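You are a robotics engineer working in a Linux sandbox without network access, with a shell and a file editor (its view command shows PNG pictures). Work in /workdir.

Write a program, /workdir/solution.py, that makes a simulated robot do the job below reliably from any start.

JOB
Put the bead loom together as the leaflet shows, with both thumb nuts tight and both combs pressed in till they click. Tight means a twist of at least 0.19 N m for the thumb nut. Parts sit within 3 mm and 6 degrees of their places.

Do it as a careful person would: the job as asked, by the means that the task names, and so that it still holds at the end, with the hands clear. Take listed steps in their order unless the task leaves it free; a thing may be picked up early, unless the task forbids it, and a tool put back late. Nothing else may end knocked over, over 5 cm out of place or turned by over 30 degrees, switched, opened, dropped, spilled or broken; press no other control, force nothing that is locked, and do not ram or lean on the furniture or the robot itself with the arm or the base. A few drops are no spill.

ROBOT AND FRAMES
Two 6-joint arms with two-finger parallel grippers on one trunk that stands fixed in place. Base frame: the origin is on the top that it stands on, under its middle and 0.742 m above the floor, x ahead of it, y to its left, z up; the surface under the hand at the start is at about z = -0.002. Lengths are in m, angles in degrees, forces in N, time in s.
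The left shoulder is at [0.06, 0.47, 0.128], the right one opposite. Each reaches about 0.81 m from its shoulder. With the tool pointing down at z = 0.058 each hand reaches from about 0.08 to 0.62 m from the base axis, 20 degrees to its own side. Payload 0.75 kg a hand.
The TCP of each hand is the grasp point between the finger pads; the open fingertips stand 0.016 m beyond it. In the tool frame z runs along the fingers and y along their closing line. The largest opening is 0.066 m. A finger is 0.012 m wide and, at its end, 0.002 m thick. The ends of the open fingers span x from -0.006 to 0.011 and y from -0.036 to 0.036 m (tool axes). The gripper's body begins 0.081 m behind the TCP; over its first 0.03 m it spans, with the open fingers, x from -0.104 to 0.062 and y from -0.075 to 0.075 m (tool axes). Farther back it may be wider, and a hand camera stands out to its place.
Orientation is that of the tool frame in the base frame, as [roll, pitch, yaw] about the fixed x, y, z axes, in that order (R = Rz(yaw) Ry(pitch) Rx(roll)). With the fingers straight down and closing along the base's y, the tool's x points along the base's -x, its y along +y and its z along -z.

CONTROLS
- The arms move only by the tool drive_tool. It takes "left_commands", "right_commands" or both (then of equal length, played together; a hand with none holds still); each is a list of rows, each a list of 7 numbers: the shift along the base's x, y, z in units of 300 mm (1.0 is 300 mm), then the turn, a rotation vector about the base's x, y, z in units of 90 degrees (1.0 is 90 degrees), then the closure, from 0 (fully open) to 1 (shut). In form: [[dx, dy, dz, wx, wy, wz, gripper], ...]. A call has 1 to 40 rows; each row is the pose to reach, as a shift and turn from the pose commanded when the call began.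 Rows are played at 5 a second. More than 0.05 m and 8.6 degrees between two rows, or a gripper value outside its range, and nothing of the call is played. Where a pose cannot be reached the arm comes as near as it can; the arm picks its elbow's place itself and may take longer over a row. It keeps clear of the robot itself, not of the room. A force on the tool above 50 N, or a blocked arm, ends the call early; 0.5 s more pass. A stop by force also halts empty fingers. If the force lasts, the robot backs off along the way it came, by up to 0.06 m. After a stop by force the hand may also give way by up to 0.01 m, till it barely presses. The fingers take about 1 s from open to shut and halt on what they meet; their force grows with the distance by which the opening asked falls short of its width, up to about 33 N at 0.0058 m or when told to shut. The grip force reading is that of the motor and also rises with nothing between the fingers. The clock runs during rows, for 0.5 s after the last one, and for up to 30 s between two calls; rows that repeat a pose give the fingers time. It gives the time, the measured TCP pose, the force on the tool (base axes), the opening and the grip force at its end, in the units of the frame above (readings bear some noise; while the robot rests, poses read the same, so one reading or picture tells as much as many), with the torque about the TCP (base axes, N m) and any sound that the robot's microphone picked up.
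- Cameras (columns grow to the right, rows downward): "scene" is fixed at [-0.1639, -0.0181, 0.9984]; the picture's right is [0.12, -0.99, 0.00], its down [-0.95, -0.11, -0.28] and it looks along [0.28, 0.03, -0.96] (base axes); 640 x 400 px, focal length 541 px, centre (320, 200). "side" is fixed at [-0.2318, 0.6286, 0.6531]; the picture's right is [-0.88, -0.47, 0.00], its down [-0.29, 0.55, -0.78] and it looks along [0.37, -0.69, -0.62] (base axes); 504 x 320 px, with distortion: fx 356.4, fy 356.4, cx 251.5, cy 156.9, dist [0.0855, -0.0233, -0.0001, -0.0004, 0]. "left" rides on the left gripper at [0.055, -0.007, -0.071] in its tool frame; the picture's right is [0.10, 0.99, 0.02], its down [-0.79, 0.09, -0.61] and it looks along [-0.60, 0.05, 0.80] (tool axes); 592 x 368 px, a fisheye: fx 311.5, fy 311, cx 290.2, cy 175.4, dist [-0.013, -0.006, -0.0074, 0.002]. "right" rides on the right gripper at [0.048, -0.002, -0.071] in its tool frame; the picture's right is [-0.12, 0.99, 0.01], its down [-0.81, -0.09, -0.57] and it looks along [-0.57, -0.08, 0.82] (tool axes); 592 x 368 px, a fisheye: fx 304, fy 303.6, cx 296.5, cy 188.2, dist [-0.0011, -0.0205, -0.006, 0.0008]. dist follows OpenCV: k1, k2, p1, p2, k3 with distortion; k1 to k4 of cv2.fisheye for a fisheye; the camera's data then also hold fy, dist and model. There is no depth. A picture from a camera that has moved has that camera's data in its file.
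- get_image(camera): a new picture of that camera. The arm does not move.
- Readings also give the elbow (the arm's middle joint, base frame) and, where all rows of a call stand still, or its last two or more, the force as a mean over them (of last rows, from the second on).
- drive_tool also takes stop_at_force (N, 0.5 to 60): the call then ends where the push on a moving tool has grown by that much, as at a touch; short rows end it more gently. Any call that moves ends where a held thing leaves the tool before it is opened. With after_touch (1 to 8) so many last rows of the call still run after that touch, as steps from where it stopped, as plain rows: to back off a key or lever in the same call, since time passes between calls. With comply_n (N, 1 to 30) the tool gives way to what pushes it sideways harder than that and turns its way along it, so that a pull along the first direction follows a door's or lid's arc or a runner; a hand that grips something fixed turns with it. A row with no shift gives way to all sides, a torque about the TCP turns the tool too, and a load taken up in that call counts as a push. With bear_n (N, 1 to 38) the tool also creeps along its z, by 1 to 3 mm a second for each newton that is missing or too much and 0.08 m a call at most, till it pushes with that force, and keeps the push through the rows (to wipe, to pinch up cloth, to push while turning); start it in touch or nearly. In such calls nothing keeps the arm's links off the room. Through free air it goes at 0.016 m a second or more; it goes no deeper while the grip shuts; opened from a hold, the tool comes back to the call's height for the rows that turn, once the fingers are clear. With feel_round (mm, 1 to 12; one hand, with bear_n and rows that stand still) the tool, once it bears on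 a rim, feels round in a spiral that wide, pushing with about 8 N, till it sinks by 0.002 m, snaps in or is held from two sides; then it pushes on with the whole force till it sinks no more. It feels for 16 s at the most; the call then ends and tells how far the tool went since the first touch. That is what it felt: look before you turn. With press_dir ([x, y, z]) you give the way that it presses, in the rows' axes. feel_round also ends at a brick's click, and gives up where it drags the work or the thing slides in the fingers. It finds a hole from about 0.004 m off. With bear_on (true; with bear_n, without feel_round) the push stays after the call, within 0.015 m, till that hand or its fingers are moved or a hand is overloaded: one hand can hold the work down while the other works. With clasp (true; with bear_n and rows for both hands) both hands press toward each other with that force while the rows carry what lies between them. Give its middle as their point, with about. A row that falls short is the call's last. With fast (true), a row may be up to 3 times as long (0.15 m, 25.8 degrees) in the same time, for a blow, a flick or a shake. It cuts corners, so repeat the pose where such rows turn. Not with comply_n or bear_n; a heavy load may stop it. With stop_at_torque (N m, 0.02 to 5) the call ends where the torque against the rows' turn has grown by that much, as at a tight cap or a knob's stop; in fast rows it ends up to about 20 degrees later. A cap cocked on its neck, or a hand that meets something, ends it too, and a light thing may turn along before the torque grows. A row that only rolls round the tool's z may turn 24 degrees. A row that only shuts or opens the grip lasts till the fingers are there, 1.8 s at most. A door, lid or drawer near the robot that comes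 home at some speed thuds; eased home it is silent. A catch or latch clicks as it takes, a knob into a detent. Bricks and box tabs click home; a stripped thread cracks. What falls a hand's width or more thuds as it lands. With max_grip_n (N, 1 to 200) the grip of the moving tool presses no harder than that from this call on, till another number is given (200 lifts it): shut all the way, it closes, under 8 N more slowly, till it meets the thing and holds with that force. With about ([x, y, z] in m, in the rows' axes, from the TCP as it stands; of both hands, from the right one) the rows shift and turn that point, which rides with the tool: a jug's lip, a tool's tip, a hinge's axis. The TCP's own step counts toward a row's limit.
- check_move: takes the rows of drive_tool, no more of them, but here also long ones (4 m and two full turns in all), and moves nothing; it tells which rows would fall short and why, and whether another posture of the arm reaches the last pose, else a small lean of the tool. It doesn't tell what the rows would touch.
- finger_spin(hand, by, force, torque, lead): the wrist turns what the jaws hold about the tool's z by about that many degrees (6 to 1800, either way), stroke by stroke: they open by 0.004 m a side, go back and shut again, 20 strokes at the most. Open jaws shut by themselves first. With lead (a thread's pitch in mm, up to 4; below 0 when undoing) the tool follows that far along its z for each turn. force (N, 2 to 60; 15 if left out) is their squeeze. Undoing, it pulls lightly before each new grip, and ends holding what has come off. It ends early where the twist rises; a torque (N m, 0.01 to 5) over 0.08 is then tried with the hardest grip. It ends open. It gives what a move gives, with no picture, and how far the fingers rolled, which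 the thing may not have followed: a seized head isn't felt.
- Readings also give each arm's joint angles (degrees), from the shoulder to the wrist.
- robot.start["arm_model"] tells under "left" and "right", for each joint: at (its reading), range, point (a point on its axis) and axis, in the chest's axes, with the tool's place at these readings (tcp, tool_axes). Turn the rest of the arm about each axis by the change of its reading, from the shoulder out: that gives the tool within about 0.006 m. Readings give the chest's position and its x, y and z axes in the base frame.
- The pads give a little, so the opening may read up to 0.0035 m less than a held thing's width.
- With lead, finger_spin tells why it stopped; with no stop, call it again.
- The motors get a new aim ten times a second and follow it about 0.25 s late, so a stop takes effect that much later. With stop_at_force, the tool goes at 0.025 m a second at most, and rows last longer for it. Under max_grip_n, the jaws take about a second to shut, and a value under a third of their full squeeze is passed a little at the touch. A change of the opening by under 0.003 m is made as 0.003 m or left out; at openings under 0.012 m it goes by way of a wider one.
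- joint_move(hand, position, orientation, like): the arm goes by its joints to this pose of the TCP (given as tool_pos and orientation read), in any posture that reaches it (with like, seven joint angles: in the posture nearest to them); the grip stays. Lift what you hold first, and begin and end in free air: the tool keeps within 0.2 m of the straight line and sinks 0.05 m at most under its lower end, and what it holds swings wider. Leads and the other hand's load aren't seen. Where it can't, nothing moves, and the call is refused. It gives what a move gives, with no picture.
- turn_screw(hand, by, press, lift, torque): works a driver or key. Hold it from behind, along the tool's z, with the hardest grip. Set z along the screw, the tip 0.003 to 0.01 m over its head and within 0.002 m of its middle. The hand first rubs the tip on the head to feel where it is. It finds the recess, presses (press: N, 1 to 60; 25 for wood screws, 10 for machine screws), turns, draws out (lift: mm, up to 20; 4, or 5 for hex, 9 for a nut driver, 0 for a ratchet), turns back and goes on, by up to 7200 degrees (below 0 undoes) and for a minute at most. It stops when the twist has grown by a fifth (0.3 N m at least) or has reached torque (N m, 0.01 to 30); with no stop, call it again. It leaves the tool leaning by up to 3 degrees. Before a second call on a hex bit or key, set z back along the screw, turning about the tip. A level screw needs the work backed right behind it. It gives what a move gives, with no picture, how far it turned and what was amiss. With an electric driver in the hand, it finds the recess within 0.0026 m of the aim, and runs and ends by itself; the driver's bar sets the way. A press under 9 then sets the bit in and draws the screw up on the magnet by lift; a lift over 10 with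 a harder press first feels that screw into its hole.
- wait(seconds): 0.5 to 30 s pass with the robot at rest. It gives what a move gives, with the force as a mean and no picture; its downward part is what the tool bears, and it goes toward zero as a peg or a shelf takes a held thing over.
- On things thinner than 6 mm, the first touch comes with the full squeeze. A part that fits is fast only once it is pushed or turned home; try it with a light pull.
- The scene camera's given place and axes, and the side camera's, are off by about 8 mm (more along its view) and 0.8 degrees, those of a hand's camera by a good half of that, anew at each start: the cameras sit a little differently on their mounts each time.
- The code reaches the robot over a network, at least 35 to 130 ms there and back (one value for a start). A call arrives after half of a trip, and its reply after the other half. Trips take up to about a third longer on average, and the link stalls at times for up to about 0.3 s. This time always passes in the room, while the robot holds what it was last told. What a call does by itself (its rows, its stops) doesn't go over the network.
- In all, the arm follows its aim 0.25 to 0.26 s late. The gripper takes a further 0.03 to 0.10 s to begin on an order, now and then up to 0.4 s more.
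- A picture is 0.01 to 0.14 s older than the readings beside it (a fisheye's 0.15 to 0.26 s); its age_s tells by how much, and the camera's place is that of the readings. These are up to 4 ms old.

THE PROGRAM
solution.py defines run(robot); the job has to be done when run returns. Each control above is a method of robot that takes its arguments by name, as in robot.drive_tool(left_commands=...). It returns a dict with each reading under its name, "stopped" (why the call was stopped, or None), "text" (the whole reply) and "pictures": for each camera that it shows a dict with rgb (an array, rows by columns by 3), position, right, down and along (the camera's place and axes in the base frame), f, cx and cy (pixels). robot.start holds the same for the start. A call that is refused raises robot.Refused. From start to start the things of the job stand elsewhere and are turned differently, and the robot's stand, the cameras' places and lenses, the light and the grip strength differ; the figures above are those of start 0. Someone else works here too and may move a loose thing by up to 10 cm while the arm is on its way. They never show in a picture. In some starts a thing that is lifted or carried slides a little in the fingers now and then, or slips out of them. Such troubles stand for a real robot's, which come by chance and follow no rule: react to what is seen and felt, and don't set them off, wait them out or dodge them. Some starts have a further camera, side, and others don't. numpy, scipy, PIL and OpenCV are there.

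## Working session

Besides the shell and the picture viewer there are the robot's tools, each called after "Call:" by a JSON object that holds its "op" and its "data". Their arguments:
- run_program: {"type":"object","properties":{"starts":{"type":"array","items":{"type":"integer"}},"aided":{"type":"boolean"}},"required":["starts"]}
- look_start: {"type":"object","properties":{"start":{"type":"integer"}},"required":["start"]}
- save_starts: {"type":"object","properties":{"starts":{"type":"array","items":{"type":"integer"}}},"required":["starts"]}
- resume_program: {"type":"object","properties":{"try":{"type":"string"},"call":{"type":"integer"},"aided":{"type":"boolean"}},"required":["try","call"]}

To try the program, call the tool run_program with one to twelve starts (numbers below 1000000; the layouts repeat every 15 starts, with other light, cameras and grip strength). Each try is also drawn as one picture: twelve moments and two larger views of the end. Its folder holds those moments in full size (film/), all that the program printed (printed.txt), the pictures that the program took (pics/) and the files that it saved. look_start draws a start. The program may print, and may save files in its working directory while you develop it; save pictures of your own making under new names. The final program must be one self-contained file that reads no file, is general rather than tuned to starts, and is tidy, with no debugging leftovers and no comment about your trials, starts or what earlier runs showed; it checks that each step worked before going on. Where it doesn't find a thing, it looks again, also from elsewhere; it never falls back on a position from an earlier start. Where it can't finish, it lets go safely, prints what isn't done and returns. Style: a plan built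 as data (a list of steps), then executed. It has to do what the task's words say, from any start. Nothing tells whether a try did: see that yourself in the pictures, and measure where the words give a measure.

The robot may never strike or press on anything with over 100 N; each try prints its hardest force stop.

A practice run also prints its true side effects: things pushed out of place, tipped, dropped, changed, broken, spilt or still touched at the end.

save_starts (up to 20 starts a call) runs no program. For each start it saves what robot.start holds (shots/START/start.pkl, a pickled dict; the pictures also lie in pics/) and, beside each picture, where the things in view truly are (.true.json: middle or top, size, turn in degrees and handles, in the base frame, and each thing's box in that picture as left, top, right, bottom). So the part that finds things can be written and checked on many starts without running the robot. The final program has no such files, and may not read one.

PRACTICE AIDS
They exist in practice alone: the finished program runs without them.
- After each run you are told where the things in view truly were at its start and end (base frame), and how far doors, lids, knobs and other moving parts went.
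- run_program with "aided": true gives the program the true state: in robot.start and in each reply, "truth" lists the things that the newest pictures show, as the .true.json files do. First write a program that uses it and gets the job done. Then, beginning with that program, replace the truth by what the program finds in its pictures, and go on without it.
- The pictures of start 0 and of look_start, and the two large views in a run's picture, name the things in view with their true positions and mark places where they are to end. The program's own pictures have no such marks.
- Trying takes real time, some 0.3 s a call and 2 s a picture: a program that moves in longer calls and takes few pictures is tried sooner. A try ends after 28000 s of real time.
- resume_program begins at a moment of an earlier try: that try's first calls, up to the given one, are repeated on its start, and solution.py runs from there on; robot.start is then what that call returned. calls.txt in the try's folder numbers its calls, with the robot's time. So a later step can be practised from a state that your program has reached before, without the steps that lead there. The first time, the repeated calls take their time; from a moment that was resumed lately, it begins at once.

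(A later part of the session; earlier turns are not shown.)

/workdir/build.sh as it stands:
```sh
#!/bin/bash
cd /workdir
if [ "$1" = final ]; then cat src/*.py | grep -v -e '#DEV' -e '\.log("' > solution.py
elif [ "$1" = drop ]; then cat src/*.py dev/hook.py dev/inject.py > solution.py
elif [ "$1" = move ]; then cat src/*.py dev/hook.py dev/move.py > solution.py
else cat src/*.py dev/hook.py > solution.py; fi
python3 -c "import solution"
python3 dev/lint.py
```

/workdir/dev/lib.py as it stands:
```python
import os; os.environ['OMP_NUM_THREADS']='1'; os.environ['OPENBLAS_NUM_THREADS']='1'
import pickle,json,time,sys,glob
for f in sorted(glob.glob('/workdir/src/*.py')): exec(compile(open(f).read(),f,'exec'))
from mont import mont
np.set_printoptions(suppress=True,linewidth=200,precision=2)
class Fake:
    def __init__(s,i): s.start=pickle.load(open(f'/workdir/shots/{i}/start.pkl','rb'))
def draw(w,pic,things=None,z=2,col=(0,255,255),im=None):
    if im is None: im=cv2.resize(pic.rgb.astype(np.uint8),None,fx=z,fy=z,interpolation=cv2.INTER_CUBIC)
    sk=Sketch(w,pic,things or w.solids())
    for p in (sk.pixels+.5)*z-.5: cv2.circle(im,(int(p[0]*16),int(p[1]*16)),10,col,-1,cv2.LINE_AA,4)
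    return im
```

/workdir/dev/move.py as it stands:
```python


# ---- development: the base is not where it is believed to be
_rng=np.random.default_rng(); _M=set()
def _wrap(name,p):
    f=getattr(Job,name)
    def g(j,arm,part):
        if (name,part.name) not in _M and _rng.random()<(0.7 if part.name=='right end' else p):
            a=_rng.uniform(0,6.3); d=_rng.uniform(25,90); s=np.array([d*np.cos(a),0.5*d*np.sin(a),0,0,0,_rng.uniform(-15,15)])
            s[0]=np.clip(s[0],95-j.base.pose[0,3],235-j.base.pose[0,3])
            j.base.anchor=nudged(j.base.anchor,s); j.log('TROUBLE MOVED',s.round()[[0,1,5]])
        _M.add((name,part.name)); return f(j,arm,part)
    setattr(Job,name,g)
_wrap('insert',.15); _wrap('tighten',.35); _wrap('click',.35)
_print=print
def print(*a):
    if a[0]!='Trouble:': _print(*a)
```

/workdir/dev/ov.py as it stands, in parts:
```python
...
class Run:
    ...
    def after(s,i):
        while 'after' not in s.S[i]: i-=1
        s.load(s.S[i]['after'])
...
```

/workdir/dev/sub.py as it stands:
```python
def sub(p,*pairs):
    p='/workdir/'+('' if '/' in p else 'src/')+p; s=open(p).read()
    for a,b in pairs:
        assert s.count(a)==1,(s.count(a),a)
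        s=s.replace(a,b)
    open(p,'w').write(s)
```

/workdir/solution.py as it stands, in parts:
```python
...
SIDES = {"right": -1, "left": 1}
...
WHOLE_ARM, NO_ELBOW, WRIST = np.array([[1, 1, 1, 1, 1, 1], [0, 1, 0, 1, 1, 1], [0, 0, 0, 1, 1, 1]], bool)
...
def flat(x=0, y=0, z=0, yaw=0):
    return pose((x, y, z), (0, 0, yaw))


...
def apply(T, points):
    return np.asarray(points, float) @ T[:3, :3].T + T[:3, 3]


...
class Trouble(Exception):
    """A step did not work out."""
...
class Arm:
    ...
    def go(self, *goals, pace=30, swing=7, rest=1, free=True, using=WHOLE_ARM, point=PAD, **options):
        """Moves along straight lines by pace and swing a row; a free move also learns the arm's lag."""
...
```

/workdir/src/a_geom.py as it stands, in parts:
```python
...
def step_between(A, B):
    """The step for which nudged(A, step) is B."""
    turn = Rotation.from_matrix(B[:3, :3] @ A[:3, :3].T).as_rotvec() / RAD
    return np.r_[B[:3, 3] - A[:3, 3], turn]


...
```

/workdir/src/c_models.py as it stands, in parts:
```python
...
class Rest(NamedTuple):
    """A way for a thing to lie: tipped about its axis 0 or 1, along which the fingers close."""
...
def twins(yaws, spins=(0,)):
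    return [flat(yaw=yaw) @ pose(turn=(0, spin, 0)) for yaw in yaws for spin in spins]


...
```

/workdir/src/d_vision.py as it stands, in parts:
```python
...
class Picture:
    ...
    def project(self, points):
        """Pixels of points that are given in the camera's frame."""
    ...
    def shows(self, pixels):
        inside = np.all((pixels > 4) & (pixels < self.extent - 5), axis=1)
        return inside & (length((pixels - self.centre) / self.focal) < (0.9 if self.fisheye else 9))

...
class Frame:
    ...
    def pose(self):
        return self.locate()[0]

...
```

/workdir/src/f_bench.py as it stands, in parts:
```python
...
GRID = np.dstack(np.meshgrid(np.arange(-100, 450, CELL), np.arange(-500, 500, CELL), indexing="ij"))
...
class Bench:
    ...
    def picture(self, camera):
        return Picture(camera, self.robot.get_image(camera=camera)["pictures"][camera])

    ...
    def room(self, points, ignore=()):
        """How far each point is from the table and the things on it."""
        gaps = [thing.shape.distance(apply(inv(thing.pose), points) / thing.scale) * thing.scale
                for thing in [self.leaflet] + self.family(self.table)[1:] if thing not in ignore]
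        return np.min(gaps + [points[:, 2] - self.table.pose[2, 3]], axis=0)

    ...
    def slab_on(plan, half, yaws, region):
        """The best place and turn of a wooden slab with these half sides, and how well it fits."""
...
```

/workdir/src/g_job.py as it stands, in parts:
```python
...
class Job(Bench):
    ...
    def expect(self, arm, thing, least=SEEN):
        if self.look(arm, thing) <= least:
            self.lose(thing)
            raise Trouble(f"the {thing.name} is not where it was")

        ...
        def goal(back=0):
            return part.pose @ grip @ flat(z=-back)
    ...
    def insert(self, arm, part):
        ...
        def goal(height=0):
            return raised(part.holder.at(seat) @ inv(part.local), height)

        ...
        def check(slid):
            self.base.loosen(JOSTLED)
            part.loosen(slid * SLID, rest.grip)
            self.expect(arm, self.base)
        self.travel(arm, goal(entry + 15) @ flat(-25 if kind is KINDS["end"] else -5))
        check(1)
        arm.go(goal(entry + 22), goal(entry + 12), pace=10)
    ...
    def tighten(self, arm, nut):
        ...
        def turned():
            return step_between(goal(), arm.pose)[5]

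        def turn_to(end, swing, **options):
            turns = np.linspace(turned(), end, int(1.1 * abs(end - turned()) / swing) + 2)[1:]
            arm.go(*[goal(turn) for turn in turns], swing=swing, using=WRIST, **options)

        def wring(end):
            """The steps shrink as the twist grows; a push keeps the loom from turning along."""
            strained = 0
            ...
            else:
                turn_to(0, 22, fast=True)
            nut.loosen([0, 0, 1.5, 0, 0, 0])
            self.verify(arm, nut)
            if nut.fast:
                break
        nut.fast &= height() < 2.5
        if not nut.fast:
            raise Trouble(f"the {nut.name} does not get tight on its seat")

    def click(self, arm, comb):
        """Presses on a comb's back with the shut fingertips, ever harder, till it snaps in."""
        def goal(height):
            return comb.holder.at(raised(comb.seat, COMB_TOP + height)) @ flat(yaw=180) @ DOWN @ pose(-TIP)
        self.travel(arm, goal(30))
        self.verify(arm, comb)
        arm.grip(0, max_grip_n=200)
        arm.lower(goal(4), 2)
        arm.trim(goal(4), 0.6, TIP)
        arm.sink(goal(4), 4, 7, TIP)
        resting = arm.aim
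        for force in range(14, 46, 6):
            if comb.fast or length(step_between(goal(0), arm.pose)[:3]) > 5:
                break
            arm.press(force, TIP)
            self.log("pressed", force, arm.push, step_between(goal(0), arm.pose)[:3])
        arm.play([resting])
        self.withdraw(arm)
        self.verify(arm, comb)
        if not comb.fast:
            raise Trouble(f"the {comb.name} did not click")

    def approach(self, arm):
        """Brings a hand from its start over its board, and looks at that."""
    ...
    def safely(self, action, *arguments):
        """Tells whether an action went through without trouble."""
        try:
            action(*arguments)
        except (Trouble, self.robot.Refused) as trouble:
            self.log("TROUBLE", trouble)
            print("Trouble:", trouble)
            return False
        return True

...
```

```bash
cd /workdir && python3 dev/br.py 021_start41 "STEP tighten right" "STEP fit left nut" vBas | sed 's/| look [^|]*//g; s/| seated [^|]*//g; s/<base \([0-9-]*,[0-9-]*\),[0-9]* \([0-9-]*\) 0>/<\1,\2>/g; s/ | / /g' | cut -c1-160 | sed -n '28,62p'
```

```text
137:14 (191.9,-65.9,51.0) F(0,0,-0) M0.05 w27.3  <193,-6,-98> spin 0.1 
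138:1 (192.2,-66.0,51.0) F(1,4,0) M0.01 w36.2  
139:4 fast=True (189.4,-66.9,50.8) F(-1,-1,-2) M0.01 w36.2  short [-0.1 1.8 -0.1] P24 
sweep 28 5.4 [-1.0 -2.3 1.8] 
141:3 fast=True (187.9,-66.0,50.9) F(2,2,-0) M0.04 w36.2  short [0.1 1.2 -1.8] at [0.1 1.2 -1.8 -1.1 -0.1 0.1] 
142:1 max_grip_n=10 (187.8,-65.7,50.9) F(-1,-4,-1) M-0.08 w27.3  <192,-6,-98> 
143:10 (190.8,-63.4,50.7) F(-0,-2,-0) M0.03 w27.3  <193,-4,-98> spin 0.0 
144:1 (190.8,-63.4,50.7) F(0,2,-1) M0.02 w36.2  
145:4 fast=True (189.0,-65.0,50.6) F(-0,-1,-2) M0.0 w36.2  short [-1.1 0.1 -1.3] at [-1.1 0.1 -1.3 -1.3 0.2 0.6] 
146:1 max_grip_n=10 (189.2,-65.0,50.6) F(1,1,0) M-0.01 w27.3  
147:10 (190.5,-65.5,50.4) F(-2,-2,-1) M0.03 w27.3  <194,-5,-98> spin 0.0 
148:1 (190.7,-65.6,50.4) F(-1,-2,-1) M0.03 w36.2  
149:4 fast=True (188.5,-66.0,50.2) F(-1,-3,-2) M-0.01 w36.2  short [-0.6 1.1 -0.8] at [-0.6 1.1 -0.8 -1.0 0.3 -0.1] 
150:1 max_grip_n=10 (188.6,-65.7,50.3) F(-1,-5,-0) M-0.01 w27.5  <193,-5,-98> 
151:10 (191.8,-64.9,50.2) F(0,0,0) M0.01 w27.5  <194,-4,-98> spin 0.0 
152:1 (192.0,-65.3,50.3) F(-1,-4,-3) M0.03 w35.4  
153:4 fast=True (188.1,-65.3,50.4) F(-1,-4,-2) M-0.04 w35.4  short [-0.2 0.4 -1.0] at [-0.2 0.4 -1.0 -1.3 -0.1 0.2] 
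154:1 max_grip_n=10 (188.6,-65.6,50.4) F(-3,-8,2) M0.03 w27.5  <192,-5,-98> 
155:10 (190.5,-64.5,50.4) F(-1,-2,0) M0.04 w27.5  spin 0.0 
156:1 (190.5,-64.5,50.4) F(0,0,-1) M0.0 w35.4  
157:4 fast=True (188.3,-66.5,50.3) F(-0,-4,-2) M-0.04 w35.4  short [-0.4 1.6 -0.9] at [-0.4 1.6 -0.9 -0.9 0.1 0.3] 
158:2 (186.8,-65.0,50.6) F(-2,-4,-1) M-0.02 w35.4  short [1.1 0.1 -1.2] 
159:1 max_grip_n=10 (188.1,-64.4,50.4) F(-0,-1,-0) M0.07 w27.3  <193,-4,-99> 
160:10 (191.7,-63.0,50.4) F(-1,-2,0) M0.02 w27.0  <194,-3,-98> spin 0.0 
161:1 (192.0,-63.1,50.4) F(-1,-2,-1) M0.0 w36.2  
162:3 fast=True (189.9,-65.7,50.3) F(2,4,-1) M-0.02 w36.2  short [0.1 1.0 -0.9] P25 
sweep 28 4.4 [-1.2 -4.7 2.5] 
164:3 (192.1,-60.4,49.5) F(-4,-11,0) M0.0 w36.2  short [-1.1 -0.6 -1.5] 
165:2 (191.4,-60.9,47.3) F(-2,-6,1) M-0.01 w36.2  short [-0.4 -0.1 0.7] 
166:3 fast=True (189.6,-61.7,47.3) F(1,5,1) M0.0 w36.2  short [-0.8 -0.0 0.8] at [-0.8 -0.0 0.8 0.3 -0.7 -0.2] 
167:1 max_grip_n=10 (189.4,-61.7,47.2) F(2,9,4) M0.03 w27.3  
168:10 (191.8,-61.9,47.2) F(1,6,5) M0.02 w27.0  spin 0.0 
169:1 (191.9,-61.9,47.2) F(1,5,1) M-0.04 w36.2  
170:4 fast=True (188.5,-62.6,47.1) F(2,4,1) M-0.01 w36.2  short [0.1 -0.2 1.3] at [0.1 -0.2 1.3 0.4 -1.1 0.3] 
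171:1 max_grip_n=10 (188.5,-63.3,47.4) F(2,5,1) M-0.01 w27.5  
```

```bash
cd /workdir && ls runs/015_start27 && cd dev && python3 - <<'E'
from ov import *
for d in sorted(glob.glob('/workdir/runs/015_*'))+sorted(glob.glob('/workdir/runs/021_*')):
    r=Run(d.split('/')[-1]); r.after(6); a=r.job.base.pose.copy(); r.after(len(r.S)-1); s=step_between(a,r.job.base.pose)
    print(d[-11:-8],d[-2:],np.int32(s[[0,1,5]].round()),end='; ')
E
```

```text
calls.txt
film
film.png
joints.pkl
pics
printed.txt
snap.pkl
solution.py
trace.txt
015 27 [ 7  9 -4]; 015 28 [ 1  5 -5]; 015 29 [ 0 18 -7]; 015 30 [ 2 10 -2]; 015 31 [ 13   2 -10]; 015 32 [ 3 -2 -7]; 015 33 [-4 15 -1]; 015 34 [ 7 21 -7]; 015 35 [ 19  -7 -12]; 015 36 [ 1 -4 -6]; 015 37 [ 7  4 -6]; 015 38 [12  2 -6]; 021 41 [23 11 -4]; 021 43 [ 27  43 -55]; 021 49 [  7 100  28]; 021 50 [-3  9  2]; 
```

```bash
cd /workdir && cp -r src old/src21 && cd dev && python3 - <<'E'
from sub import sub
sub('g_job.py',
('''        def turn_to(end, swing, **options):
            turns = np.linspace(turned(), end, int(1.1 * abs(end - turned()) / swing) + 2)[1:]
            arm.go(*[goal(turn) for turn in turns], swing=swing, using=WRIST, **options)
''','''        def turn_to(end, swing, **options):
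            """Each stroke also tugs the loom back a little toward where it stood, lest it creep away."""
            turns = np.linspace(turned(), end, int(1.1 * abs(end - turned()) / swing) + 2)[1:]
            tugs = np.outer(np.clip(turns / 25, -1, 1), np.clip(0.015 * (nut.middle - stood)[:2], -0.35, 0.35))
            arm.go(*[flat(*tug) @ goal(turn) for tug, turn in zip(tugs, turns)], swing=swing, using=WRIST, **options)
'''),
('''        self.expect(arm, self.base)
        arm.opening = width
''','''        self.expect(arm, self.base)
        stood, arm.opening = nut.middle, width
'''),
('''            raise Trouble(f"the {nut.name} does not get tight on its seat")
''','''            raise Trouble(f"the {nut.name} does not get tight on its seat")
        print(f"The {nut.name} took a twist of {max(twists):.2f} N m.")
'''),
('''            raise Trouble(f"the {comb.name} did not click")
''','''            raise Trouble(f"the {comb.name} did not click")
        print(f"The {comb.name} clicked.")
'''),
('except (Trouble, self.robot.Refused) as','except (Trouble, self.robot.Refused, ValueError) as'))
E
cd .. && ./build.sh final && wc solution.py && awk 'length>120 {print FILENAME": "FNR": "length": "$0}' solution.py; grep -n -i -E "DEV|log\(|trial|debug|start [0-9]|todo|report|parts_of|\.last" solution.py; python3 -m pyflakes solution.py 2>&1 | head; python3 -m pycodestyle --max-line-length=120 solution.py 2>&1 | head -5; cat dev/lint.py
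```

```text
undefined {'findall', '_replace'} set() unused {'tighten', '__str__', 'click'} set()
 1729  9705 83762 solution.py
solution.py: 411: 122:     "roller": Kind(roller_shape(), (0, 42, 21.8, 90), "end", (43.7, 0, 35.5), 18.5, 0, twins([0, 180], range(-25, 26, 5)),
solution.py: 769: 121:         met, shown = (np.bincount(sketch.owners, w, len(things)) for w in (sketch.weights * odds.max(1), sketch.weights))
solution.py: 1162: 122:                 unlikely = (self.room(points) < -5) + 0.5 * tumbles * ~picture.shows(picture.project(apply(back, points)))
solution.py: 1209: 121:                                          ahead & (abs(GRID[..., 1] - 280 * sign) < 110)) for side, sign in SIDES.items()}
solution.py: 1218: 123:         score, place = self.slab_on(plan, size * np.array([150, 45]), range(40, 141, 2), ahead & (abs(GRID[..., 1]) < 150))
734:        def merit(trials, slack):
735:            moved = pixels + (np.float32(trials) @ basis).reshape(len(trials), -1, 2)
736:            return picture.match(moved, sketch.normals[some], slack).mean(1) - 0.003 * (trials ** 2).sum(1)
742:            trials = crowd[:, None] + noise
743:            merits = merit(trials.reshape(-1, len(sizes)), slack).reshape(len(crowd), -1)
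745:            crowd = trials[order, merits.argmax(1)[order]]
1106:        tint = np.log(colours + 12) @ np.float32([1, 0, -1])
1165:                merit = (merit + share) / 2 + 0.3 * np.log(0.7 * met / girth) - doubt - 0.5 * unlikely.mean()
1175:        colour = np.log(picture.sample(cv2.GaussianBlur(picture.rgb, (0, 0), 1), pixels.reshape(GRID.shape)) + 12)
python3.13: No module named pyflakes
python3.13: No module named pycodestyle
import ast,builtins,sys,numpy as np,cv2
t=ast.parse(open('/workdir/solution.py').read().split('# ---- development')[0]); d=set(); u=set(); nd=set(dir(builtins)); nu=set()
for n in ast.walk(t):
    if isinstance(n,(ast.FunctionDef,ast.ClassDef)): d.add(n.name); nd.add(n.name)
    if isinstance(n,ast.arg): nd.add(n.arg)
    if isinstance(n,ast.alias): nd.add(n.asname or n.name)
    if isinstance(n,ast.ExceptHandler): nd.add(n.name)
    if isinstance(n,ast.Name): (nd if isinstance(n.ctx,ast.Store) else nu).add(n.id)
    if isinstance(n,ast.Attribute): (d if isinstance(n.ctx,ast.Store) else u).add(n.attr)
import itertools
from scipy.spatial.transform import Rotation
lib=set().union(*map(dir,(np,np.ndarray,np.linalg,np.random,np.random.Generator,cv2,itertools,Rotation,list,dict,str,set)))|{'equations','start','check_move','get_image','Refused'}
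print('undefined',u-d-nd-lib,nu-nd,'unused',d-u-nu-{'__init__','run'},{n for n in nd-nu-u-set(dir(builtins)) if n and n not in d and n!='_'})
```

```bash
cd /workdir && awk 'length>120 {print FILENAME":"FNR": "$0}' src/*.py && wc -l solution.py && cat build.sh
```

```text
src/c_models.py:173:     "roller": Kind(roller_shape(), (0, 42, 21.8, 90), "end", (43.7, 0, 35.5), 18.5, 0, twins([0, 180], range(-25, 26, 5)),
src/d_vision.py:346:         met, shown = (np.bincount(sketch.owners, w, len(things)) for w in (sketch.weights * odds.max(1), sketch.weights))
src/f_bench.py:161:                 unlikely = (self.room(points) < -5) + 0.5 * tumbles * ~picture.shows(picture.project(apply(back, points)))
src/f_bench.py:166:                 self.parts_of = getattr(self, "parts_of", {}); self.parts_of[results[-1][0]] = (world.report[0], share, met / girth, doubt, unlikely.mean() / 2)  #DEV
src/f_bench.py:209:                                          ahead & (abs(GRID[..., 1] - 280 * sign) < 110)) for side, sign in SIDES.items()}
src/f_bench.py:218:         score, place = self.slab_on(plan, size * np.array([150, 45]), range(40, 141, 2), ahead & (abs(GRID[..., 1]) < 150))
src/g_job.py:165:                 self.log("chose", cost, yaw_of(tool), tilt_of(tool @ DOWN), self.cramped(tool, part.rest.width + 8, part))
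1729 solution.py
#!/bin/bash
cd /workdir
if [ "$1" = final ]; then cat src/*.py | grep -v -e '#DEV' -e '\.log("' > solution.py
elif [ "$1" = drop ]; then cat src/*.py dev/hook.py dev/inject.py > solution.py
elif [ "$1" = move ]; then cat src/*.py dev/hook.py dev/move.py > solution.py
else cat src/*.py dev/hook.py > solution.py; fi
python3 -c "import solution"
python3 dev/lint.py
```

```bash
cd /workdir && cat src/g_job.py
```

```text
# ---------------------------------------------------------------- the steps

JOSTLED = np.array([1, 1, 0, 0, 0, 0.7])
TUMBLED = np.array([2, 2, 1.5, 3, 3, 3])
SLID = np.array([1.5, 0.25, 1.5, 0.7, 2.5, 0.7])
SEEN = 0.42


class Job(Bench):
    """Looks, moves and the steps that are made of them."""

    def log(self, *a):  #DEV
        pass  #DEV
  #DEV
    def refit(self, picture, things, thing, spreads, pivot=(0, 0, 0), enough=0.6, count=3):
        """Fits things, allowing for ever larger moves of one thing; gives the share of it that is seen."""
        before, tries = self.world.save(), []
        for spread in spreads:
            self.world.restore(before)
            thing.loosen(spread, pivot)
            merit = self.world.fit(picture, things, enough=enough, count=count)
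            family = self.family(thing)
            share = sum(t.share * t.shown for t in family) / (sum(t.shown for t in family) + 3) - 0.05 * spread.any()
            tries.append((merit + share, share, self.world.save()))
            if share > enough:
                break
        _, share, after = max(tries, key=lambda entry: entry[0])
        self.world.restore(after if share > SEEN else before)
        self.log("look", thing.name, share, len(tries))
        return share

    def look(self, arm, thing=None):
        """Looks with a hand's camera. Gives the share of thing that is seen, where it was or near there."""
        picture, things = self.picture(arm.side), self.family(self.table)[1:]
        share = self.refit(picture, things, thing or self.table, np.outer((0, 4, 12) if thing else 0, JOSTLED))
        if arm.load:
            self.refit(picture, [arm.load], arm.load, np.outer((0, 2, 3.5), SLID), arm.load.rest.grip, 0.72, 8)
        return share

    def expect(self, arm, thing, least=SEEN):
        if self.look(arm, thing) <= least:
            self.lose(thing)
            raise Trouble(f"the {thing.name} is not where it was")

    def lose(self, thing):
        thing.put(self.table, self.table.view(thing.pose), np.zeros(6))
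        thing.lost, thing.seated = True, False

    def clear(self, arm, tool):
        """This pose, raised till the open hand has room."""
        while self.room(apply(arm.tucked(tool), hand_points(FULL_OPENING))).min() < 14:
            tool = raised(tool, 5)
        return arm.tucked(tool)

    def view_of(self, arm, spot, height, aside=0):
        """Takes a picture of a spot from above, fits the known things to it and rubs them out."""
        tool = flat(*spot[:2], height, arm.easy_yaw(spot)) @ DOWN @ flat(0.36 * height - 25, aside)
        tool[1, 3] = np.clip(tool[1, 3] * arm.sign, -20, 310) * arm.sign
        tool[0, 3] = np.clip(tool[0, 3], 130 - 0.22 * abs(tool[1, 3]), self.leaflet.pose[0, 3] - 60)
        self.travel(arm, self.clear(arm, tool))
        picture = self.picture(arm.side)
        self.world.fit(picture, self.family(self.table)[1:])
        self.rub_out(picture)
        return picture

    def in_berth(self, arm, part):
        """Looks whether a lost part is in or on its seat, or at its place on the board, after all."""
        last, kind = part.local, part.kind
        berths = [(part.holder, raised(part.seat, height)) for height in (kind.perch, 0.8 * kind.entry)]
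        for parent, local in berths + [(self.boards[arm.side], part.home)]:
            if parent.known and length((parent.at(local) - part.pose)[:3, 3]) < 70:
                picture = self.view_of(arm, parent.at(local)[:3, 3], parent.at(local)[2, 3] + 60 + part.shape.radius)
                part.put(parent, local, [0.5, 0.5, 0.5 + 0.6 * kind.perch, 0.5, 0.5, 0.5])
                part.lost = False
                share = self.refit(picture, self.family(part), part, np.outer((0, 1, 2.5), TUMBLED), part.shape.middle)
                if share > SEEN and Sketch(self.world, picture, [part]).support(picture)[0] > 0.38:
                    self.log("BERTH", part.share, part.shown, step_between(local, part.local))
                    part.rest = part.rests[0]
                    part.seated = parent is part.holder and kind.sits(step_between(part.seat, part.local))
                    return True
                part.put(self.table, last, np.zeros(6))
                part.lost = True
        return False

    def likely_spots(self, arm, thing):
        """Looks for a lost thing from several places."""
        last, checked = thing.middle, []
        for shift in ((0, 0, 0), (-80, 60, 0), (90, 60, 0), (0, -130, 0), (0, 180, 0), (0, -280, 0)):
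            spot = last + np.multiply(shift, [1, arm.sign, 1])
            picture = self.view_of(arm, spot, 170, self.world.random.uniform(-20, 20))
            for sighting in self.search(picture, thing, spot, 170):
                if sighting.merit > 0.2 and all(length(sighting.middle - other) > 20 for other in checked):
                    self.log("likely", sighting.merit, sighting.middle)
                    checked.append(sighting.middle)
                    yield sighting.middle

    def examine(self, arm, thing, spot):
        """Looks at a spot from two sides near by; rates how well both views show the thing lying the same way."""
        height = spot[2] + 75 + 0.5 * thing.shape.radius
        first = self.search(self.view_of(arm, spot, height, -25), thing, spot, 25)
        self.log("close", [(round(float(r.merit), 2), r.rest.angle) for r in first[:3]])
        if first and first[0].merit > 0.22:
            second = self.search(self.view_of(arm, spot, height, 25), thing, first[0].middle, 25)
            self.log("close", [(round(float(r.merit), 2), r.rest.angle) for r in second[:3]])
            for view, others in ((first, second), (second, first)):
                for sighting in view:
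                    backing = max([other.merit for other in others if other.rest == sighting.rest], default=0)
                    yield sighting._replace(merit=0.6 * sighting.merit + 0.4 * backing)

    def find(self, arm, thing):
        """Looks for a lost thing till a spot shows it clearly; else the best of them has to do."""
        if thing is not self.base and self.in_berth(arm, thing):
            return
        best = Sighting(0.25)
        for spot in self.likely_spots(arm, thing):
            best = max([best, *self.examine(arm, thing, spot)], key=lambda sighting: sighting.merit)
            if best.merit > 0.33:
                break
        if not best.rest:
            raise Trouble(f"the {thing.name} is nowhere to be seen")
        thing.put(self.table, self.table.view(best.pose), np.zeros(6))
        thing.loosen(2 * JOSTLED if thing is self.base else TUMBLED, thing.shape.middle)
        thing.rest, thing.lost = best.rest, False
        self.log("FOUND", thing.middle, yaw_of(thing.pose), tilt_of(thing.pose))

    def travel(self, arm, goal):
        """Goes up, across at a height that clears everything, and down to goal."""
        points, height = hand_points(max(arm.width, arm.opening)), max(arm.pose[2, 3], goal[2, 3])
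        if arm.load:
            points = np.vstack([points, apply(arm.load.local, arm.load.points)])
        elif length(goal[:2, 3] - arm.pose[:2, 3]) > 60:
            height = max(height, 130)
        way = [arm.tucked(level(T, height)) for T in arm.way_to(goal)]
        while self.room(np.vstack([apply(level(T, height), points) for T in way])).min() < 16:
            height += 6
        arm.go(*[arm.tucked(level(T, height)) for T in way], arm.tucked(goal))

    def park(self, arm):
        goal = flat(200, 260 * arm.sign, 160, -45 * arm.sign) @ DOWN
        if length(goal[:3, 3] - arm.pose[:3, 3]) > 60:
            self.travel(arm, goal)

    def withdraw(self, arm):
        """Rises till the fingers have room to open, and opens them if they are empty."""
        back = arm.pose @ flat(z=-15)
        arm.go(back, self.clear(arm, raised(back, 20)), pace=10)
        if not arm.load:
            arm.grip(FULL_OPENING)

    def cramped(self, tool, opening, part):
        """How much room a hand lacks in this pose."""
        points = hand_points(opening)
        wanted = np.minimum(0.5 + 0.3 * (FINGERTIP - points[:, 2]), 12)
        return np.maximum(wanted - self.room(apply(tool, points), [part]), 0).max()

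    def choose(self, arm, part, options):
        """Of options (cost, tool's pose, result), the result of the cheapest with room and in reach."""
        options = {tuple(option[1].round(2).ravel()): option for option in options}.values()
        options = [(cost + 10 * self.cramped(tool, part.rest.width + 8, part), tool, result)
                   for cost, tool, result in sorted(options, key=lambda option: option[0])[:300]]
        for cost, tool, result in sorted(options, key=lambda option: option[0]):
            if self.cramped(tool, part.rest.width + 8, part) < 10 and arm.reaches(tool):
                self.log("chose", cost, yaw_of(tool), tilt_of(tool @ DOWN), self.cramped(tool, part.rest.width + 8, part))
                return result
        raise Trouble(f"the hand has no room for the {part.name}")

    def choose_grip(self, arm, part):
        """The best pose of the tool for taking the part as it lies, in the part's frame."""
        rest, easy, options = part.rest, arm.easy_yaw(part.middle), []
        halfway = (rest.angle + rest.righted) / 2
        twins = part.kind.twins if rest.angle % 180 == 0 else [np.eye(4)]
        for twin, turn, lean in itertools.product(twins, (-90, 90), range(-30, 31, 5)):
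            grip = twin @ rest.tipped(lean - halfway) @ flat(yaw=turn + 90 * rest.axis) @ DOWN @ pose(-PAD)
            grip = pose(np.multiply(rest.grip, part.scale)) @ grip
            tool = part.pose @ grip
            options.append((1.5 * (abs(lean) + tilt_of(tool @ DOWN) * (rest.angle == 0))
                            + 0.5 * abs(wrap(yaw_of(tool) - easy)), tool, grip))
        grip = self.choose(arm, part, options)
        return inv(part.pose) @ raised(part.pose @ grip, min(self.cramped(part.pose @ grip, rest.width + 8, part), 3))

    def pick(self, arm, part):
        """Takes a part up. One that cannot be righted where it lies is taken as it is, to be laid elsewhere."""
        if part.rest.angle and not self.safely(self.choose_grip, arm, part):
            part.rest = part.rest._replace(righted=part.rest.angle)
        rest, grip = part.rest, self.choose_grip(arm, part)
        width = rest.width * part.scale

        def goal(back=0):
            return part.pose @ grip @ flat(z=-back)
        arm.opening = FULL_OPENING
        self.travel(arm, goal(50))
        self.expect(arm, part)
        arm.opening = min(width + 16, FULL_OPENING)
        arm.go(goal(22), pace=10)
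        before = part.local
        self.expect(arm, part, 0.33)
        if length(step_between(before, part.local)[:2]) > 4:
            raise Trouble(f"the {part.name} does not lie still")
        arm.go(goal(12), pace=6)
        arm.trim(goal(12), 2)
        arm.opening = width + 9
        for lift in (0, 2, 4):
            arm.lower(raised(goal(), lift), 1.3)
            arm.trim(goal(), 1)
            arm.grip(0, max_grip_n=200)
            if arm.width < width + 2.5:
                break
            arm.grip(arm.width + 4)
        if abs(arm.width - width + 0.5) > 3:
            self.lose(part)
            raise Trouble(f"the fingers missed the {part.name}")
        local = inv(arm.pose) @ part.pose
        local[1, 3] -= apply(local, np.multiply(rest.grip, part.scale))[1]
        if part.parent in self.boards.values():
            part.parent.loosen(JOSTLED)
        part.put(arm.wrist, local, np.zeros(6))
        arm.load, part.fast = part, False
        arm.go(raised(arm.pose, 15), pace=5, free=False)
        arm.go(raised(arm.pose, 12), pace=10)
        part.loosen(SLID, rest.grip)
        self.look(arm)
        self.log("in hand", step_between(local, part.local))

    def release(self, arm):
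        arm.grip(min(arm.width + 10, FULL_OPENING))
        arm.load = None
        self.withdraw(arm)

    def set_down(self, arm, part):
        """Puts a held part on a free patch of the parts board: righted if it can, else as it lay or as it hangs."""
        board, rest, options = self.boards[arm.side], part.rest, []
        spin = flat(yaw=(rest.angle == 180) * (90 - np.arctan2(*-part.local[2, 1::-1]) / RAD))
        ways = map(part.shape.lying, (rest.tipped(rest.righted) @ spin, rest.tipped(rest.angle), DOWN @ part.local))
        for (rank, lying), x, y, yaw in itertools.product(enumerate(ways), (0, 40, 75), (-35, -5), range(0, 360, 24)):
            T = board.at(flat(x, y * arm.sign, BOARD_TOP, yaw) @ lying)
            tool = T @ inv(part.local)
            if self.room(apply(raised(T, 12), part.points)).min() > 10 and abs(x) + part.shape.radius < 115:
                awkward = abs(T[:3, 2] @ arm.outward(T[:3, 3]) - 0.2) + 5 * rank
                options.append((0.3 * abs(wrap(yaw_of(tool) - arm.easy_yaw(T[:3, 3]))) + 50 * awkward, tool, tool))
        goal = self.choose(arm, part, options)
        self.travel(arm, raised(goal, 25))
        part.loosen(SLID, rest.grip)
        self.look(arm)
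        arm.go(raised(arm.pose, 8 - self.room(apply(part.pose, part.points)).min()), pace=4)
        arm.sink(arm.pose, apply(part.pose, part.points)[:, 2].min() - board.at(flat(z=BOARD_TOP))[2, 3])
        self.lose(part)
        self.release(arm)

    def choose_seat(self, arm, part):
        """The best way round for a held part in its seat."""
        easy = flat(yaw=yaw_of(self.base.pose) - 90 - 90 * arm.sign * (part.kind.twins is ROUND)) @ DOWN
        tools = [(part.holder.at(part.seat @ twin) @ inv(part.local), part.seat @ twin) for twin in part.kind.twins]
        return self.choose(arm, part, [(length(step_between(easy, tool)[3:]), tool, seat) for tool, seat in tools])

    def insert(self, arm, part):
        """Lines a held part up over its seat, lowers it in and lets go."""
        kind, rest, entry, seat = part.kind, part.rest, part.kind.entry * part.scale, self.choose_seat(arm, part)

        def goal(height=0):
            return raised(part.holder.at(seat) @ inv(part.local), height)

        def off():
            return step_between(part.holder.at(seat), part.pose)

        def check(slid):
            self.base.loosen(JOSTLED)
            part.loosen(slid * SLID, rest.grip)
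            self.expect(arm, self.base)
        self.travel(arm, goal(entry + 15) @ flat(-25 if kind is KINDS["end"] else -5))
        check(1)
        arm.go(goal(entry + 22), goal(entry + 12), pace=10)
        for _ in range(4):
            key = apply(part.local, (-20 if kind is KINDS["end"] else 0, 0, 0))
            arm.lower(goal(entry + 4), 2)
            arm.trim(goal(entry + 4), 1.5, key)
            check(0.3)
            self.log("hover", off())
            arm.trim(goal(entry + 4), 0.4, key)
            self.log("trimmed", off())
            arm.sink(goal(off()[2]), off()[2] - kind.perch, off()[2] - entry + 7, key)
            self.log("touch", off())
            for _ in range(2):
                if off()[2] > kind.perch + 2.5 and length(off()[:2]) < 5:
                    arm.play([arm.aim] * 5, bear_n=4, feel_round=3, press_dir=[0, 0, -1])
                    self.log("felt", off())
                    arm.sink(arm.pose, off()[2] - kind.perch)
                    self.log("down", off())
            check(0.7)
            self.log("seen", off())
            if kind.sits(off()):
                break
            arm.go(raised(arm.pose, entry + 12 - off()[2]), pace=4, free=False)
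        else:
            raise Trouble(f"the {part.name} does not go in")
        part.put(part.holder, raised(seat, kind.perch), [0.4, 0.4, 0.3 + 0.2 * kind.perch, 0.4, 0.4, 0.4])
        part.rest, part.seated = kind.rests[0], True
        self.release(arm)

    def verify(self, arm, *parts):
        """Looks whether parts sit in their seats."""
        self.base.loosen([1.5, 1.5, 0, 0, 0, 2], self.base.view(parts[0].pose)[:3, 3])
        self.expect(arm, self.base)
        for part in parts:
            self.log("seated", part.share, part.shown, step_between(part.seat, part.local)[:3])
            if part.shown > 20 and part.share < 0.36:
                self.lose(part)
                raise Trouble(f"the {part.name} is not in its seat")

    def fit(self, arm, part):
        if not arm.load:
            self.pick(arm, part)
        if part.rest.righted or not self.safely(self.choose_seat, arm, part):
            self.set_down(arm, part)
        else:
            self.insert(arm, part)
            self.verify(arm, part)

    def tighten(self, arm, nut):
        """Spins a nut down with a light grip that may slip, and turns its last stretch with a hard one."""
        width = 26 * nut.scale + 8
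        points, twists = hand_points(width), [0, 0, 0]
        points = points[points[:, 2] < -5]

        def height():
            return (nut.local[2, 3] - FOOT_TOP) * nut.scale

        def goal(turn=0):
            lift = np.clip(height() - 2, 0, 6) + 8
            return nut.holder.at(raised(nut.seat, lift)) @ flat(yaw=180 + turn) @ DOWN @ pose(-PAD)

        def turned():
            return step_between(goal(), arm.pose)[5]

        def turn_to(end, swing, **options):
            """Each stroke also tugs the loom back a little toward where it stood, lest it creep away."""
            turns = np.linspace(turned(), end, int(1.1 * abs(end - turned()) / swing) + 2)[1:]
            tugs = np.outer(np.clip(turns / 25, -1, 1), np.clip(0.015 * (nut.middle - stood)[:2], -0.35, 0.35))
            arm.go(*[flat(*tug) @ goal(turn) for tug, turn in zip(tugs, turns)], swing=swing, using=WRIST, **options)

        def wring(end):
            """The steps shrink as the twist grows; a push keeps the loom from turning along."""
            strained = 0
            for _ in range(20):
                if turned() < end + 1 or nut.fast or strained > 25:
                    break
                step = np.clip(min((TWIST - arm.twist) / 0.022, turned() - end), 3, 14)
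                strained += step * (arm.twist > SNUG)
                if arm.push < 8:
                    arm.press(12)
                turn_to(turned() - step, 7.5, free=False)
                self.log("wring", arm.twist)
                if arm.twist > SNUG:
                    twists.append(arm.twist)
                    patience = min(0.003 * len(twists), 0.08)
                    nut.fast = arm.twist > TWIST or np.mean(sorted(twists)[-3:]) > TIGHT - patience
            arm.go(arm.pose, free=False)
        self.travel(arm, raised(goal(), 40))
        self.expect(arm, self.base)
        stood, arm.opening = nut.middle, width
        arm.go(raised(goal(), 30), pace=5, rest=3)
        arm.go(raised(goal(), 14), pace=6)
        arm.trim(goal(), 1.5)
        for _ in range(14):
            sweep = max([20] + [a for a in range(20, 61, 4) if all(
                self.room(apply(goal(turn), points), [nut]).min() > 3.5 for turn in (-a, a))])
            loose = 360 * (height() - 1.2)
            self.log("sweep", sweep, height(), step_between(goal(), arm.pose)[:3])
            for _ in range(5):
                if abs(arm.pose[2, 3] - goal()[2, 3]) > 2:
                    arm.lower(goal(turned()), 1.2)
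                turn_to(sweep, 22, fast=True)
                self.log("at", step_between(arm.pose, goal(sweep)))
                arm.trim(goal(sweep), 1.3)
                arm.grip(0, max_grip_n=10 if loose > 0 else 200)
                if loose > 0:
                    turn_to(-sweep, 7.5, free=False)
                    loose = (loose - 2 * sweep) * (arm.twist < SNUG)
                    self.log("spin", arm.twist)
                else:
                    wring(-sweep)
                arm.grip(width)
                if nut.fast:
                    break
            if nut.fast:
                self.withdraw(arm)
            else:
                turn_to(0, 22, fast=True)
            nut.loosen([0, 0, 1.5, 0, 0, 0])
            self.verify(arm, nut)
            if nut.fast:
                break
        nut.fast &= height() < 2.5
        if not nut.fast:
            raise Trouble(f"the {nut.name} does not get tight on its seat")
        print(f"The {nut.name} took a twist of {max(twists):.2f} N m.")

    def click(self, arm, comb):
        """Presses on a comb's back with the shut fingertips, ever harder, till it snaps in."""
        def goal(height):
            return comb.holder.at(raised(comb.seat, COMB_TOP + height)) @ flat(yaw=180) @ DOWN @ pose(-TIP)
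        self.travel(arm, goal(30))
        self.verify(arm, comb)
        arm.grip(0, max_grip_n=200)
        arm.lower(goal(4), 2)
        arm.trim(goal(4), 0.6, TIP)
        arm.sink(goal(4), 4, 7, TIP)
        resting = arm.aim
        for force in range(14, 46, 6):
            if comb.fast or length(step_between(goal(0), arm.pose)[:3]) > 5:
                break
            arm.press(force, TIP)
            self.log("pressed", force, arm.push, step_between(goal(0), arm.pose)[:3])
        arm.play([resting])
        self.withdraw(arm)
        self.verify(arm, comb)
        if not comb.fast:
            raise Trouble(f"the {comb.name} did not click")
        print(f"The {comb.name} clicked.")

    def approach(self, arm):
        """Brings a hand from its start over its board, and looks at that."""
        board = self.boards[arm.side]
        arm.go(arm.tucked(raised(board.pose, 180) @ flat(20, 0, 0, -45 * arm.sign) @ DOWN))
        self.look(arm, board)

    def inspect(self, arm):
        """Looks whether all parts on this side are still in their seats."""
        self.make_way(arm)
        self.view_of(arm, self.parts[arm.side, "end"].middle, 135)
        self.verify(arm, *[part for (side, _), part in self.parts.items() if side == arm.side and part.seated])

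    def make_way(self, arm):
        for other in self.arms.values():
            if other is not arm:
                self.park(other)

    def let_go(self, arm):
        self.recover(arm)
        if arm.load:
            self.set_down(arm, arm.load)

    def recover(self, arm):
        """After trouble: notes a loss, lets go of anything that is not carried and rises clear."""
        if arm.load and arm.width < 1.5:
            self.lose(arm.load)
            arm.load = None
        if not arm.load and arm.opening == 0:
            arm.grip(min(arm.width + 8, FULL_OPENING))
        self.withdraw(arm)

    def is_done(self, step):
        part = self.parts[step.side, step.part]
        return part.seated and (step.action == "fit" or part.fast)

    def safely(self, action, *arguments):
        """Tells whether an action went through without trouble."""
        try:
            action(*arguments)
        except (Trouble, self.robot.Refused, ValueError) as trouble:
            self.log("TROUBLE", trouble)
            print("Trouble:", trouble)
            return False
        return True

    def advance(self, step, shaken):
        """One go at a step: after trouble the hand is freed first, and what is lost is looked for."""
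        arm, part = self.arms[step.side], self.parts[step.side, step.part]
        self.log("STEP", *step)
        if shaken:
            self.recover(arm)
        if self.base.lost:
            seeker = next(hand for hand in (arm, *self.arms.values()) if not hand.load)
            self.make_way(seeker)
            self.find(seeker, self.base)
        self.make_way(arm)
        if part.lost:
            self.find(arm, part)
        if not self.is_done(step):
            getattr(self, step.action if part.seated else "fit")(arm, part)

    def attempt(self, step):
        """Works at a step till it is done; tells whether that came about."""
        smooth = True
        for _ in range(ATTEMPTS):
            if smooth and self.is_done(step):
                break
            smooth = self.safely(self.advance, step, not smooth)
        return self.is_done(step)


# ---------------------------------------------------------------- the plan

class Step(NamedTuple):
    action: str
    side: str
    part: str

    def __str__(self):
        return f"{self.action} the {self.side} {self.part}"


LEAFLET = (("end", ["fit"]), ("nut", ["fit", "tighten"]), ("comb", ["fit", "click"]), ("roller", ["fit"]))
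PLAN = [Step(action, side, part) for part, actions in LEAFLET for side in SIDES for action in actions]
PLAN.append(Step("fit", "right", "spool"))
ATTEMPTS, ROUNDS = 8, 3
SNUG, TIGHT, TWIST = 0.14, 0.3, 0.38


def run(robot):
    job = Job(robot)
    job.survey()
    for arm in job.arms.values():
        job.safely(job.approach, arm)
    for _ in range(ROUNDS):
        if not all(job.attempt(step) for step in PLAN):
            for arm in job.arms.values():
                job.safely(job.let_go, arm)
            break
        if all([job.safely(job.inspect, arm) for arm in job.arms.values()]):
            break
    for arm in job.arms.values():
        job.safely(job.park, arm)
    undone = [str(step) for step in PLAN if not job.is_done(step)]
    print("Not done: " + ", ".join(undone) if undone else "The loom is together.")
```

```bash
cd /workdir && sed -n 168,180p src/c_models.py; echo ...; sed -n 343,349p src/d_vision.py; echo ...; sed -n 157,165p src/f_bench.py; echo ...; sed -n 203,222p src/f_bench.py
```

```text
    "nut": Kind(nut_shape(), (-85, 42, 16, 0), "end", (STUD - END_MIDDLE, 0, FOOT_TOP), 10.4, 5.8, ROUND,
                (Rest(1, (0, 0, 6.5), 25), Rest(360, (0, 0, 9), 25, 0, 49, 10), Rest(360, (0, 0, 9), 25, 0, 90, 15),
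                 Rest(1, (0, 0, 8), 25, 0, 180, 102))),
    "comb": Kind(comb_shape(), (-80, -35, BOARD_TOP, 0), "end", (SLOT, 0, POST_TOP - 6.3), 6.3, 0.5, twins([0, 180]),
                 (Rest(180, (0, 0, 16), 5), *(Rest(360, (-4.5, 0, 15), 45, 1, angle) for angle in (68, 90, 112)))),
    "roller": Kind(roller_shape(), (0, 42, 21.8, 90), "end", (43.7, 0, 35.5), 18.5, 0, twins([0, 180], range(-25, 26, 5)),
                   (Rest(180, (0, 0, 1.2), 20), Rest(360, (0, 0, 1.2), 20, 0, 18))),
    "spool": Kind(spool_shape(), (85, 42, BOARD_TOP, 0), "base", (0, 0, BASE_TOP), 31.5, 0, ROUND,
                  (Rest(1, (0, 0, 22), 26), Rest(180, (0, 0, 22), 26, 0, 90, 18))),
}

JOINT_DRIFT = np.array([0.3, 0.5, 0.6, 0.5, 0.6, 0.4])
JOINT_PLAY = np.array([0.15, 0.1, 0.1, 0.2, 0.2, 0.2])
...
                weights = trust / (0.5 * width ** 2 + 0.03 * np.bincount(sketch.edges, trust)[sketch.edges])
                information = np.eye(len(guess)) + rates.T @ (rates * weights[:, None])
                guess = np.linalg.solve(information, rates.T @ (weights * (goals + rates @ origin)))
        met, shown = (np.bincount(sketch.owners, w, len(things)) for w in (sketch.weights * odds.max(1), sketch.weights))
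        merit = (met.sum() + 3) / (shown.sum() + 15) - 0.003 * min(guess @ guess, 20 + 0.3 * guess @ guess)
        self.last = sketch, goals, trust, weights  #DEV
        return merit, guess, information, np.array([met / (shown + 1e-9), shown])
...
            sketch = Sketch(world, picture, self.family(thing))
            thing.lost = True
            if merit > 0.2:
                points = apply(thing.pose, thing.points)
                unlikely = (self.room(points) < -5) + 0.5 * tumbles * ~picture.shows(picture.project(apply(back, points)))
                share, met = sketch.support(picture)
                girth = 2 * np.pi * min(thing.shape.radius, 80) * picture.focal[0] / length(apply(back, thing.middle))
                merit = (merit + share) / 2 + 0.3 * np.log(0.7 * met / girth) - doubt - 0.5 * unlikely.mean()
                results.append(Sighting(merit, rest, thing.pose, thing.middle))
...
        world.cameras["scene"].put(None, picture.given, [6, 6, 10, 0.5, 0.5, 0.5])
        plan = self.wood_map(picture)
        ahead = abs(GRID[..., 0] - 170) < 130
        found = []
        for size in np.arange(0.88, 1.13, 0.04):
            boards = {side: self.slab_on(plan, size * np.array([120, 75]), range(-30, 31, 3),
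                                         ahead & (abs(GRID[..., 1] - 280 * sign) < 110)) for side, sign in SIDES.items()}
            found.append((sum(score for score, _ in boards.values()), size, boards))
        _, size, boards = max(found, key=lambda entry: entry[0])
        world.forget(slice(0, 1), [0.03])
        world.mean[0] = size - 1
        for side, (_, place) in boards.items():
            self.boards[side].put(self.table, place, [15, 15, 0, 0, 0, 3])
            local = apply(inv(place), np.dstack([GRID, 0 * plan]))
            plan[(abs(local[..., 0]) < 124 * size) & (abs(local[..., 1]) < 79 * size)] = -0.5
        score, place = self.slab_on(plan, size * np.array([150, 45]), range(40, 141, 2), ahead & (abs(GRID[..., 1]) < 150))
        self.base.put(self.table, place, [15, 15, 0, 0, 0, 4])
        for (side, _), part in self.parts.items():
            part.put(self.boards[side], part.home, [0.3, 0.3, 0, 0, 0, 0.3])
        x, y, _ = sum(board.middle for board in self.boards.values()) / 2
```

```bash
cd /workdir/dev && cat > /tmp/e.py <<'EOF'
from sub import sub
sub('c_models.py',
('''(43.7, 0, 35.5), 18.5, 0, twins([0, 180], range(-25, 26, 5)),
                   (Rest(180, (0, 0, 1.2), 20), Rest(360, (0, 0, 1.2), 20, 0, 18))),''',
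'''(43.7, 0, 35.5), 18.5, 0,
                   twins([0, 180], range(-25, 26, 5)), (Rest(180, (0, 0, 1.2), 20), Rest(360, (0, 0, 1.2), 20, 0, 18))),'''))
sub('d_vision.py',
('''        met, shown = (np.bincount(sketch.owners, w, len(things)) for w in (sketch.weights * odds.max(1), sketch.weights))
''',
'''        met = np.bincount(sketch.owners, sketch.weights * odds.max(1), len(things))
        shown = np.bincount(sketch.owners, sketch.weights, len(things))
'''))
sub('f_bench.py',
('''                unlikely = (self.room(points) < -5) + 0.5 * tumbles * ~picture.shows(picture.project(apply(back, points)))
''',
'''                unseen = ~picture.shows(picture.project(apply(back, points)))
                unlikely = (self.room(points) < -5) + 0.5 * tumbles * unseen
'''),
('''        found = []
        for size in np.arange(0.88, 1.13, 0.04):
            boards = {side: self.slab_on(plan, size * np.array([120, 75]), range(-30, 31, 3),
                                         ahead & (abs(GRID[..., 1] - 280 * sign) < 110)) for side, sign in SIDES.items()}
''',
'''        flanks = {side: ahead & (abs(GRID[..., 1] - 280 * sign) < 110) for side, sign in SIDES.items()}
        between = ahead & (abs(GRID[..., 1]) < 150)
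        found = []
        for size in np.arange(0.88, 1.13, 0.04):
            boards = {side: self.slab_on(plan, size * np.array([120, 75]), range(-30, 31, 3), flank)
                      for side, flank in flanks.items()}
'''),
('''range(40, 141, 2), ahead & (abs(GRID[..., 1]) < 150))''','''range(40, 141, 2), between)'''))
EOF
PYTHONPATH=. python3 /tmp/e.py; cd .. && ./build.sh final && awk 'length>120 {print FILENAME":"FNR": "$0}' solution.py; wc -l solution.py
```

```text
undefined {'_replace', 'findall'} set() unused {'tighten', '__str__', 'click'} set()
1733 solution.py
```

```bash
cd /workdir && ./build.sh
```

```text
undefined {'_replace', 'findall'} set() unused {'__str__', 'click', 'tighten'} set()
```

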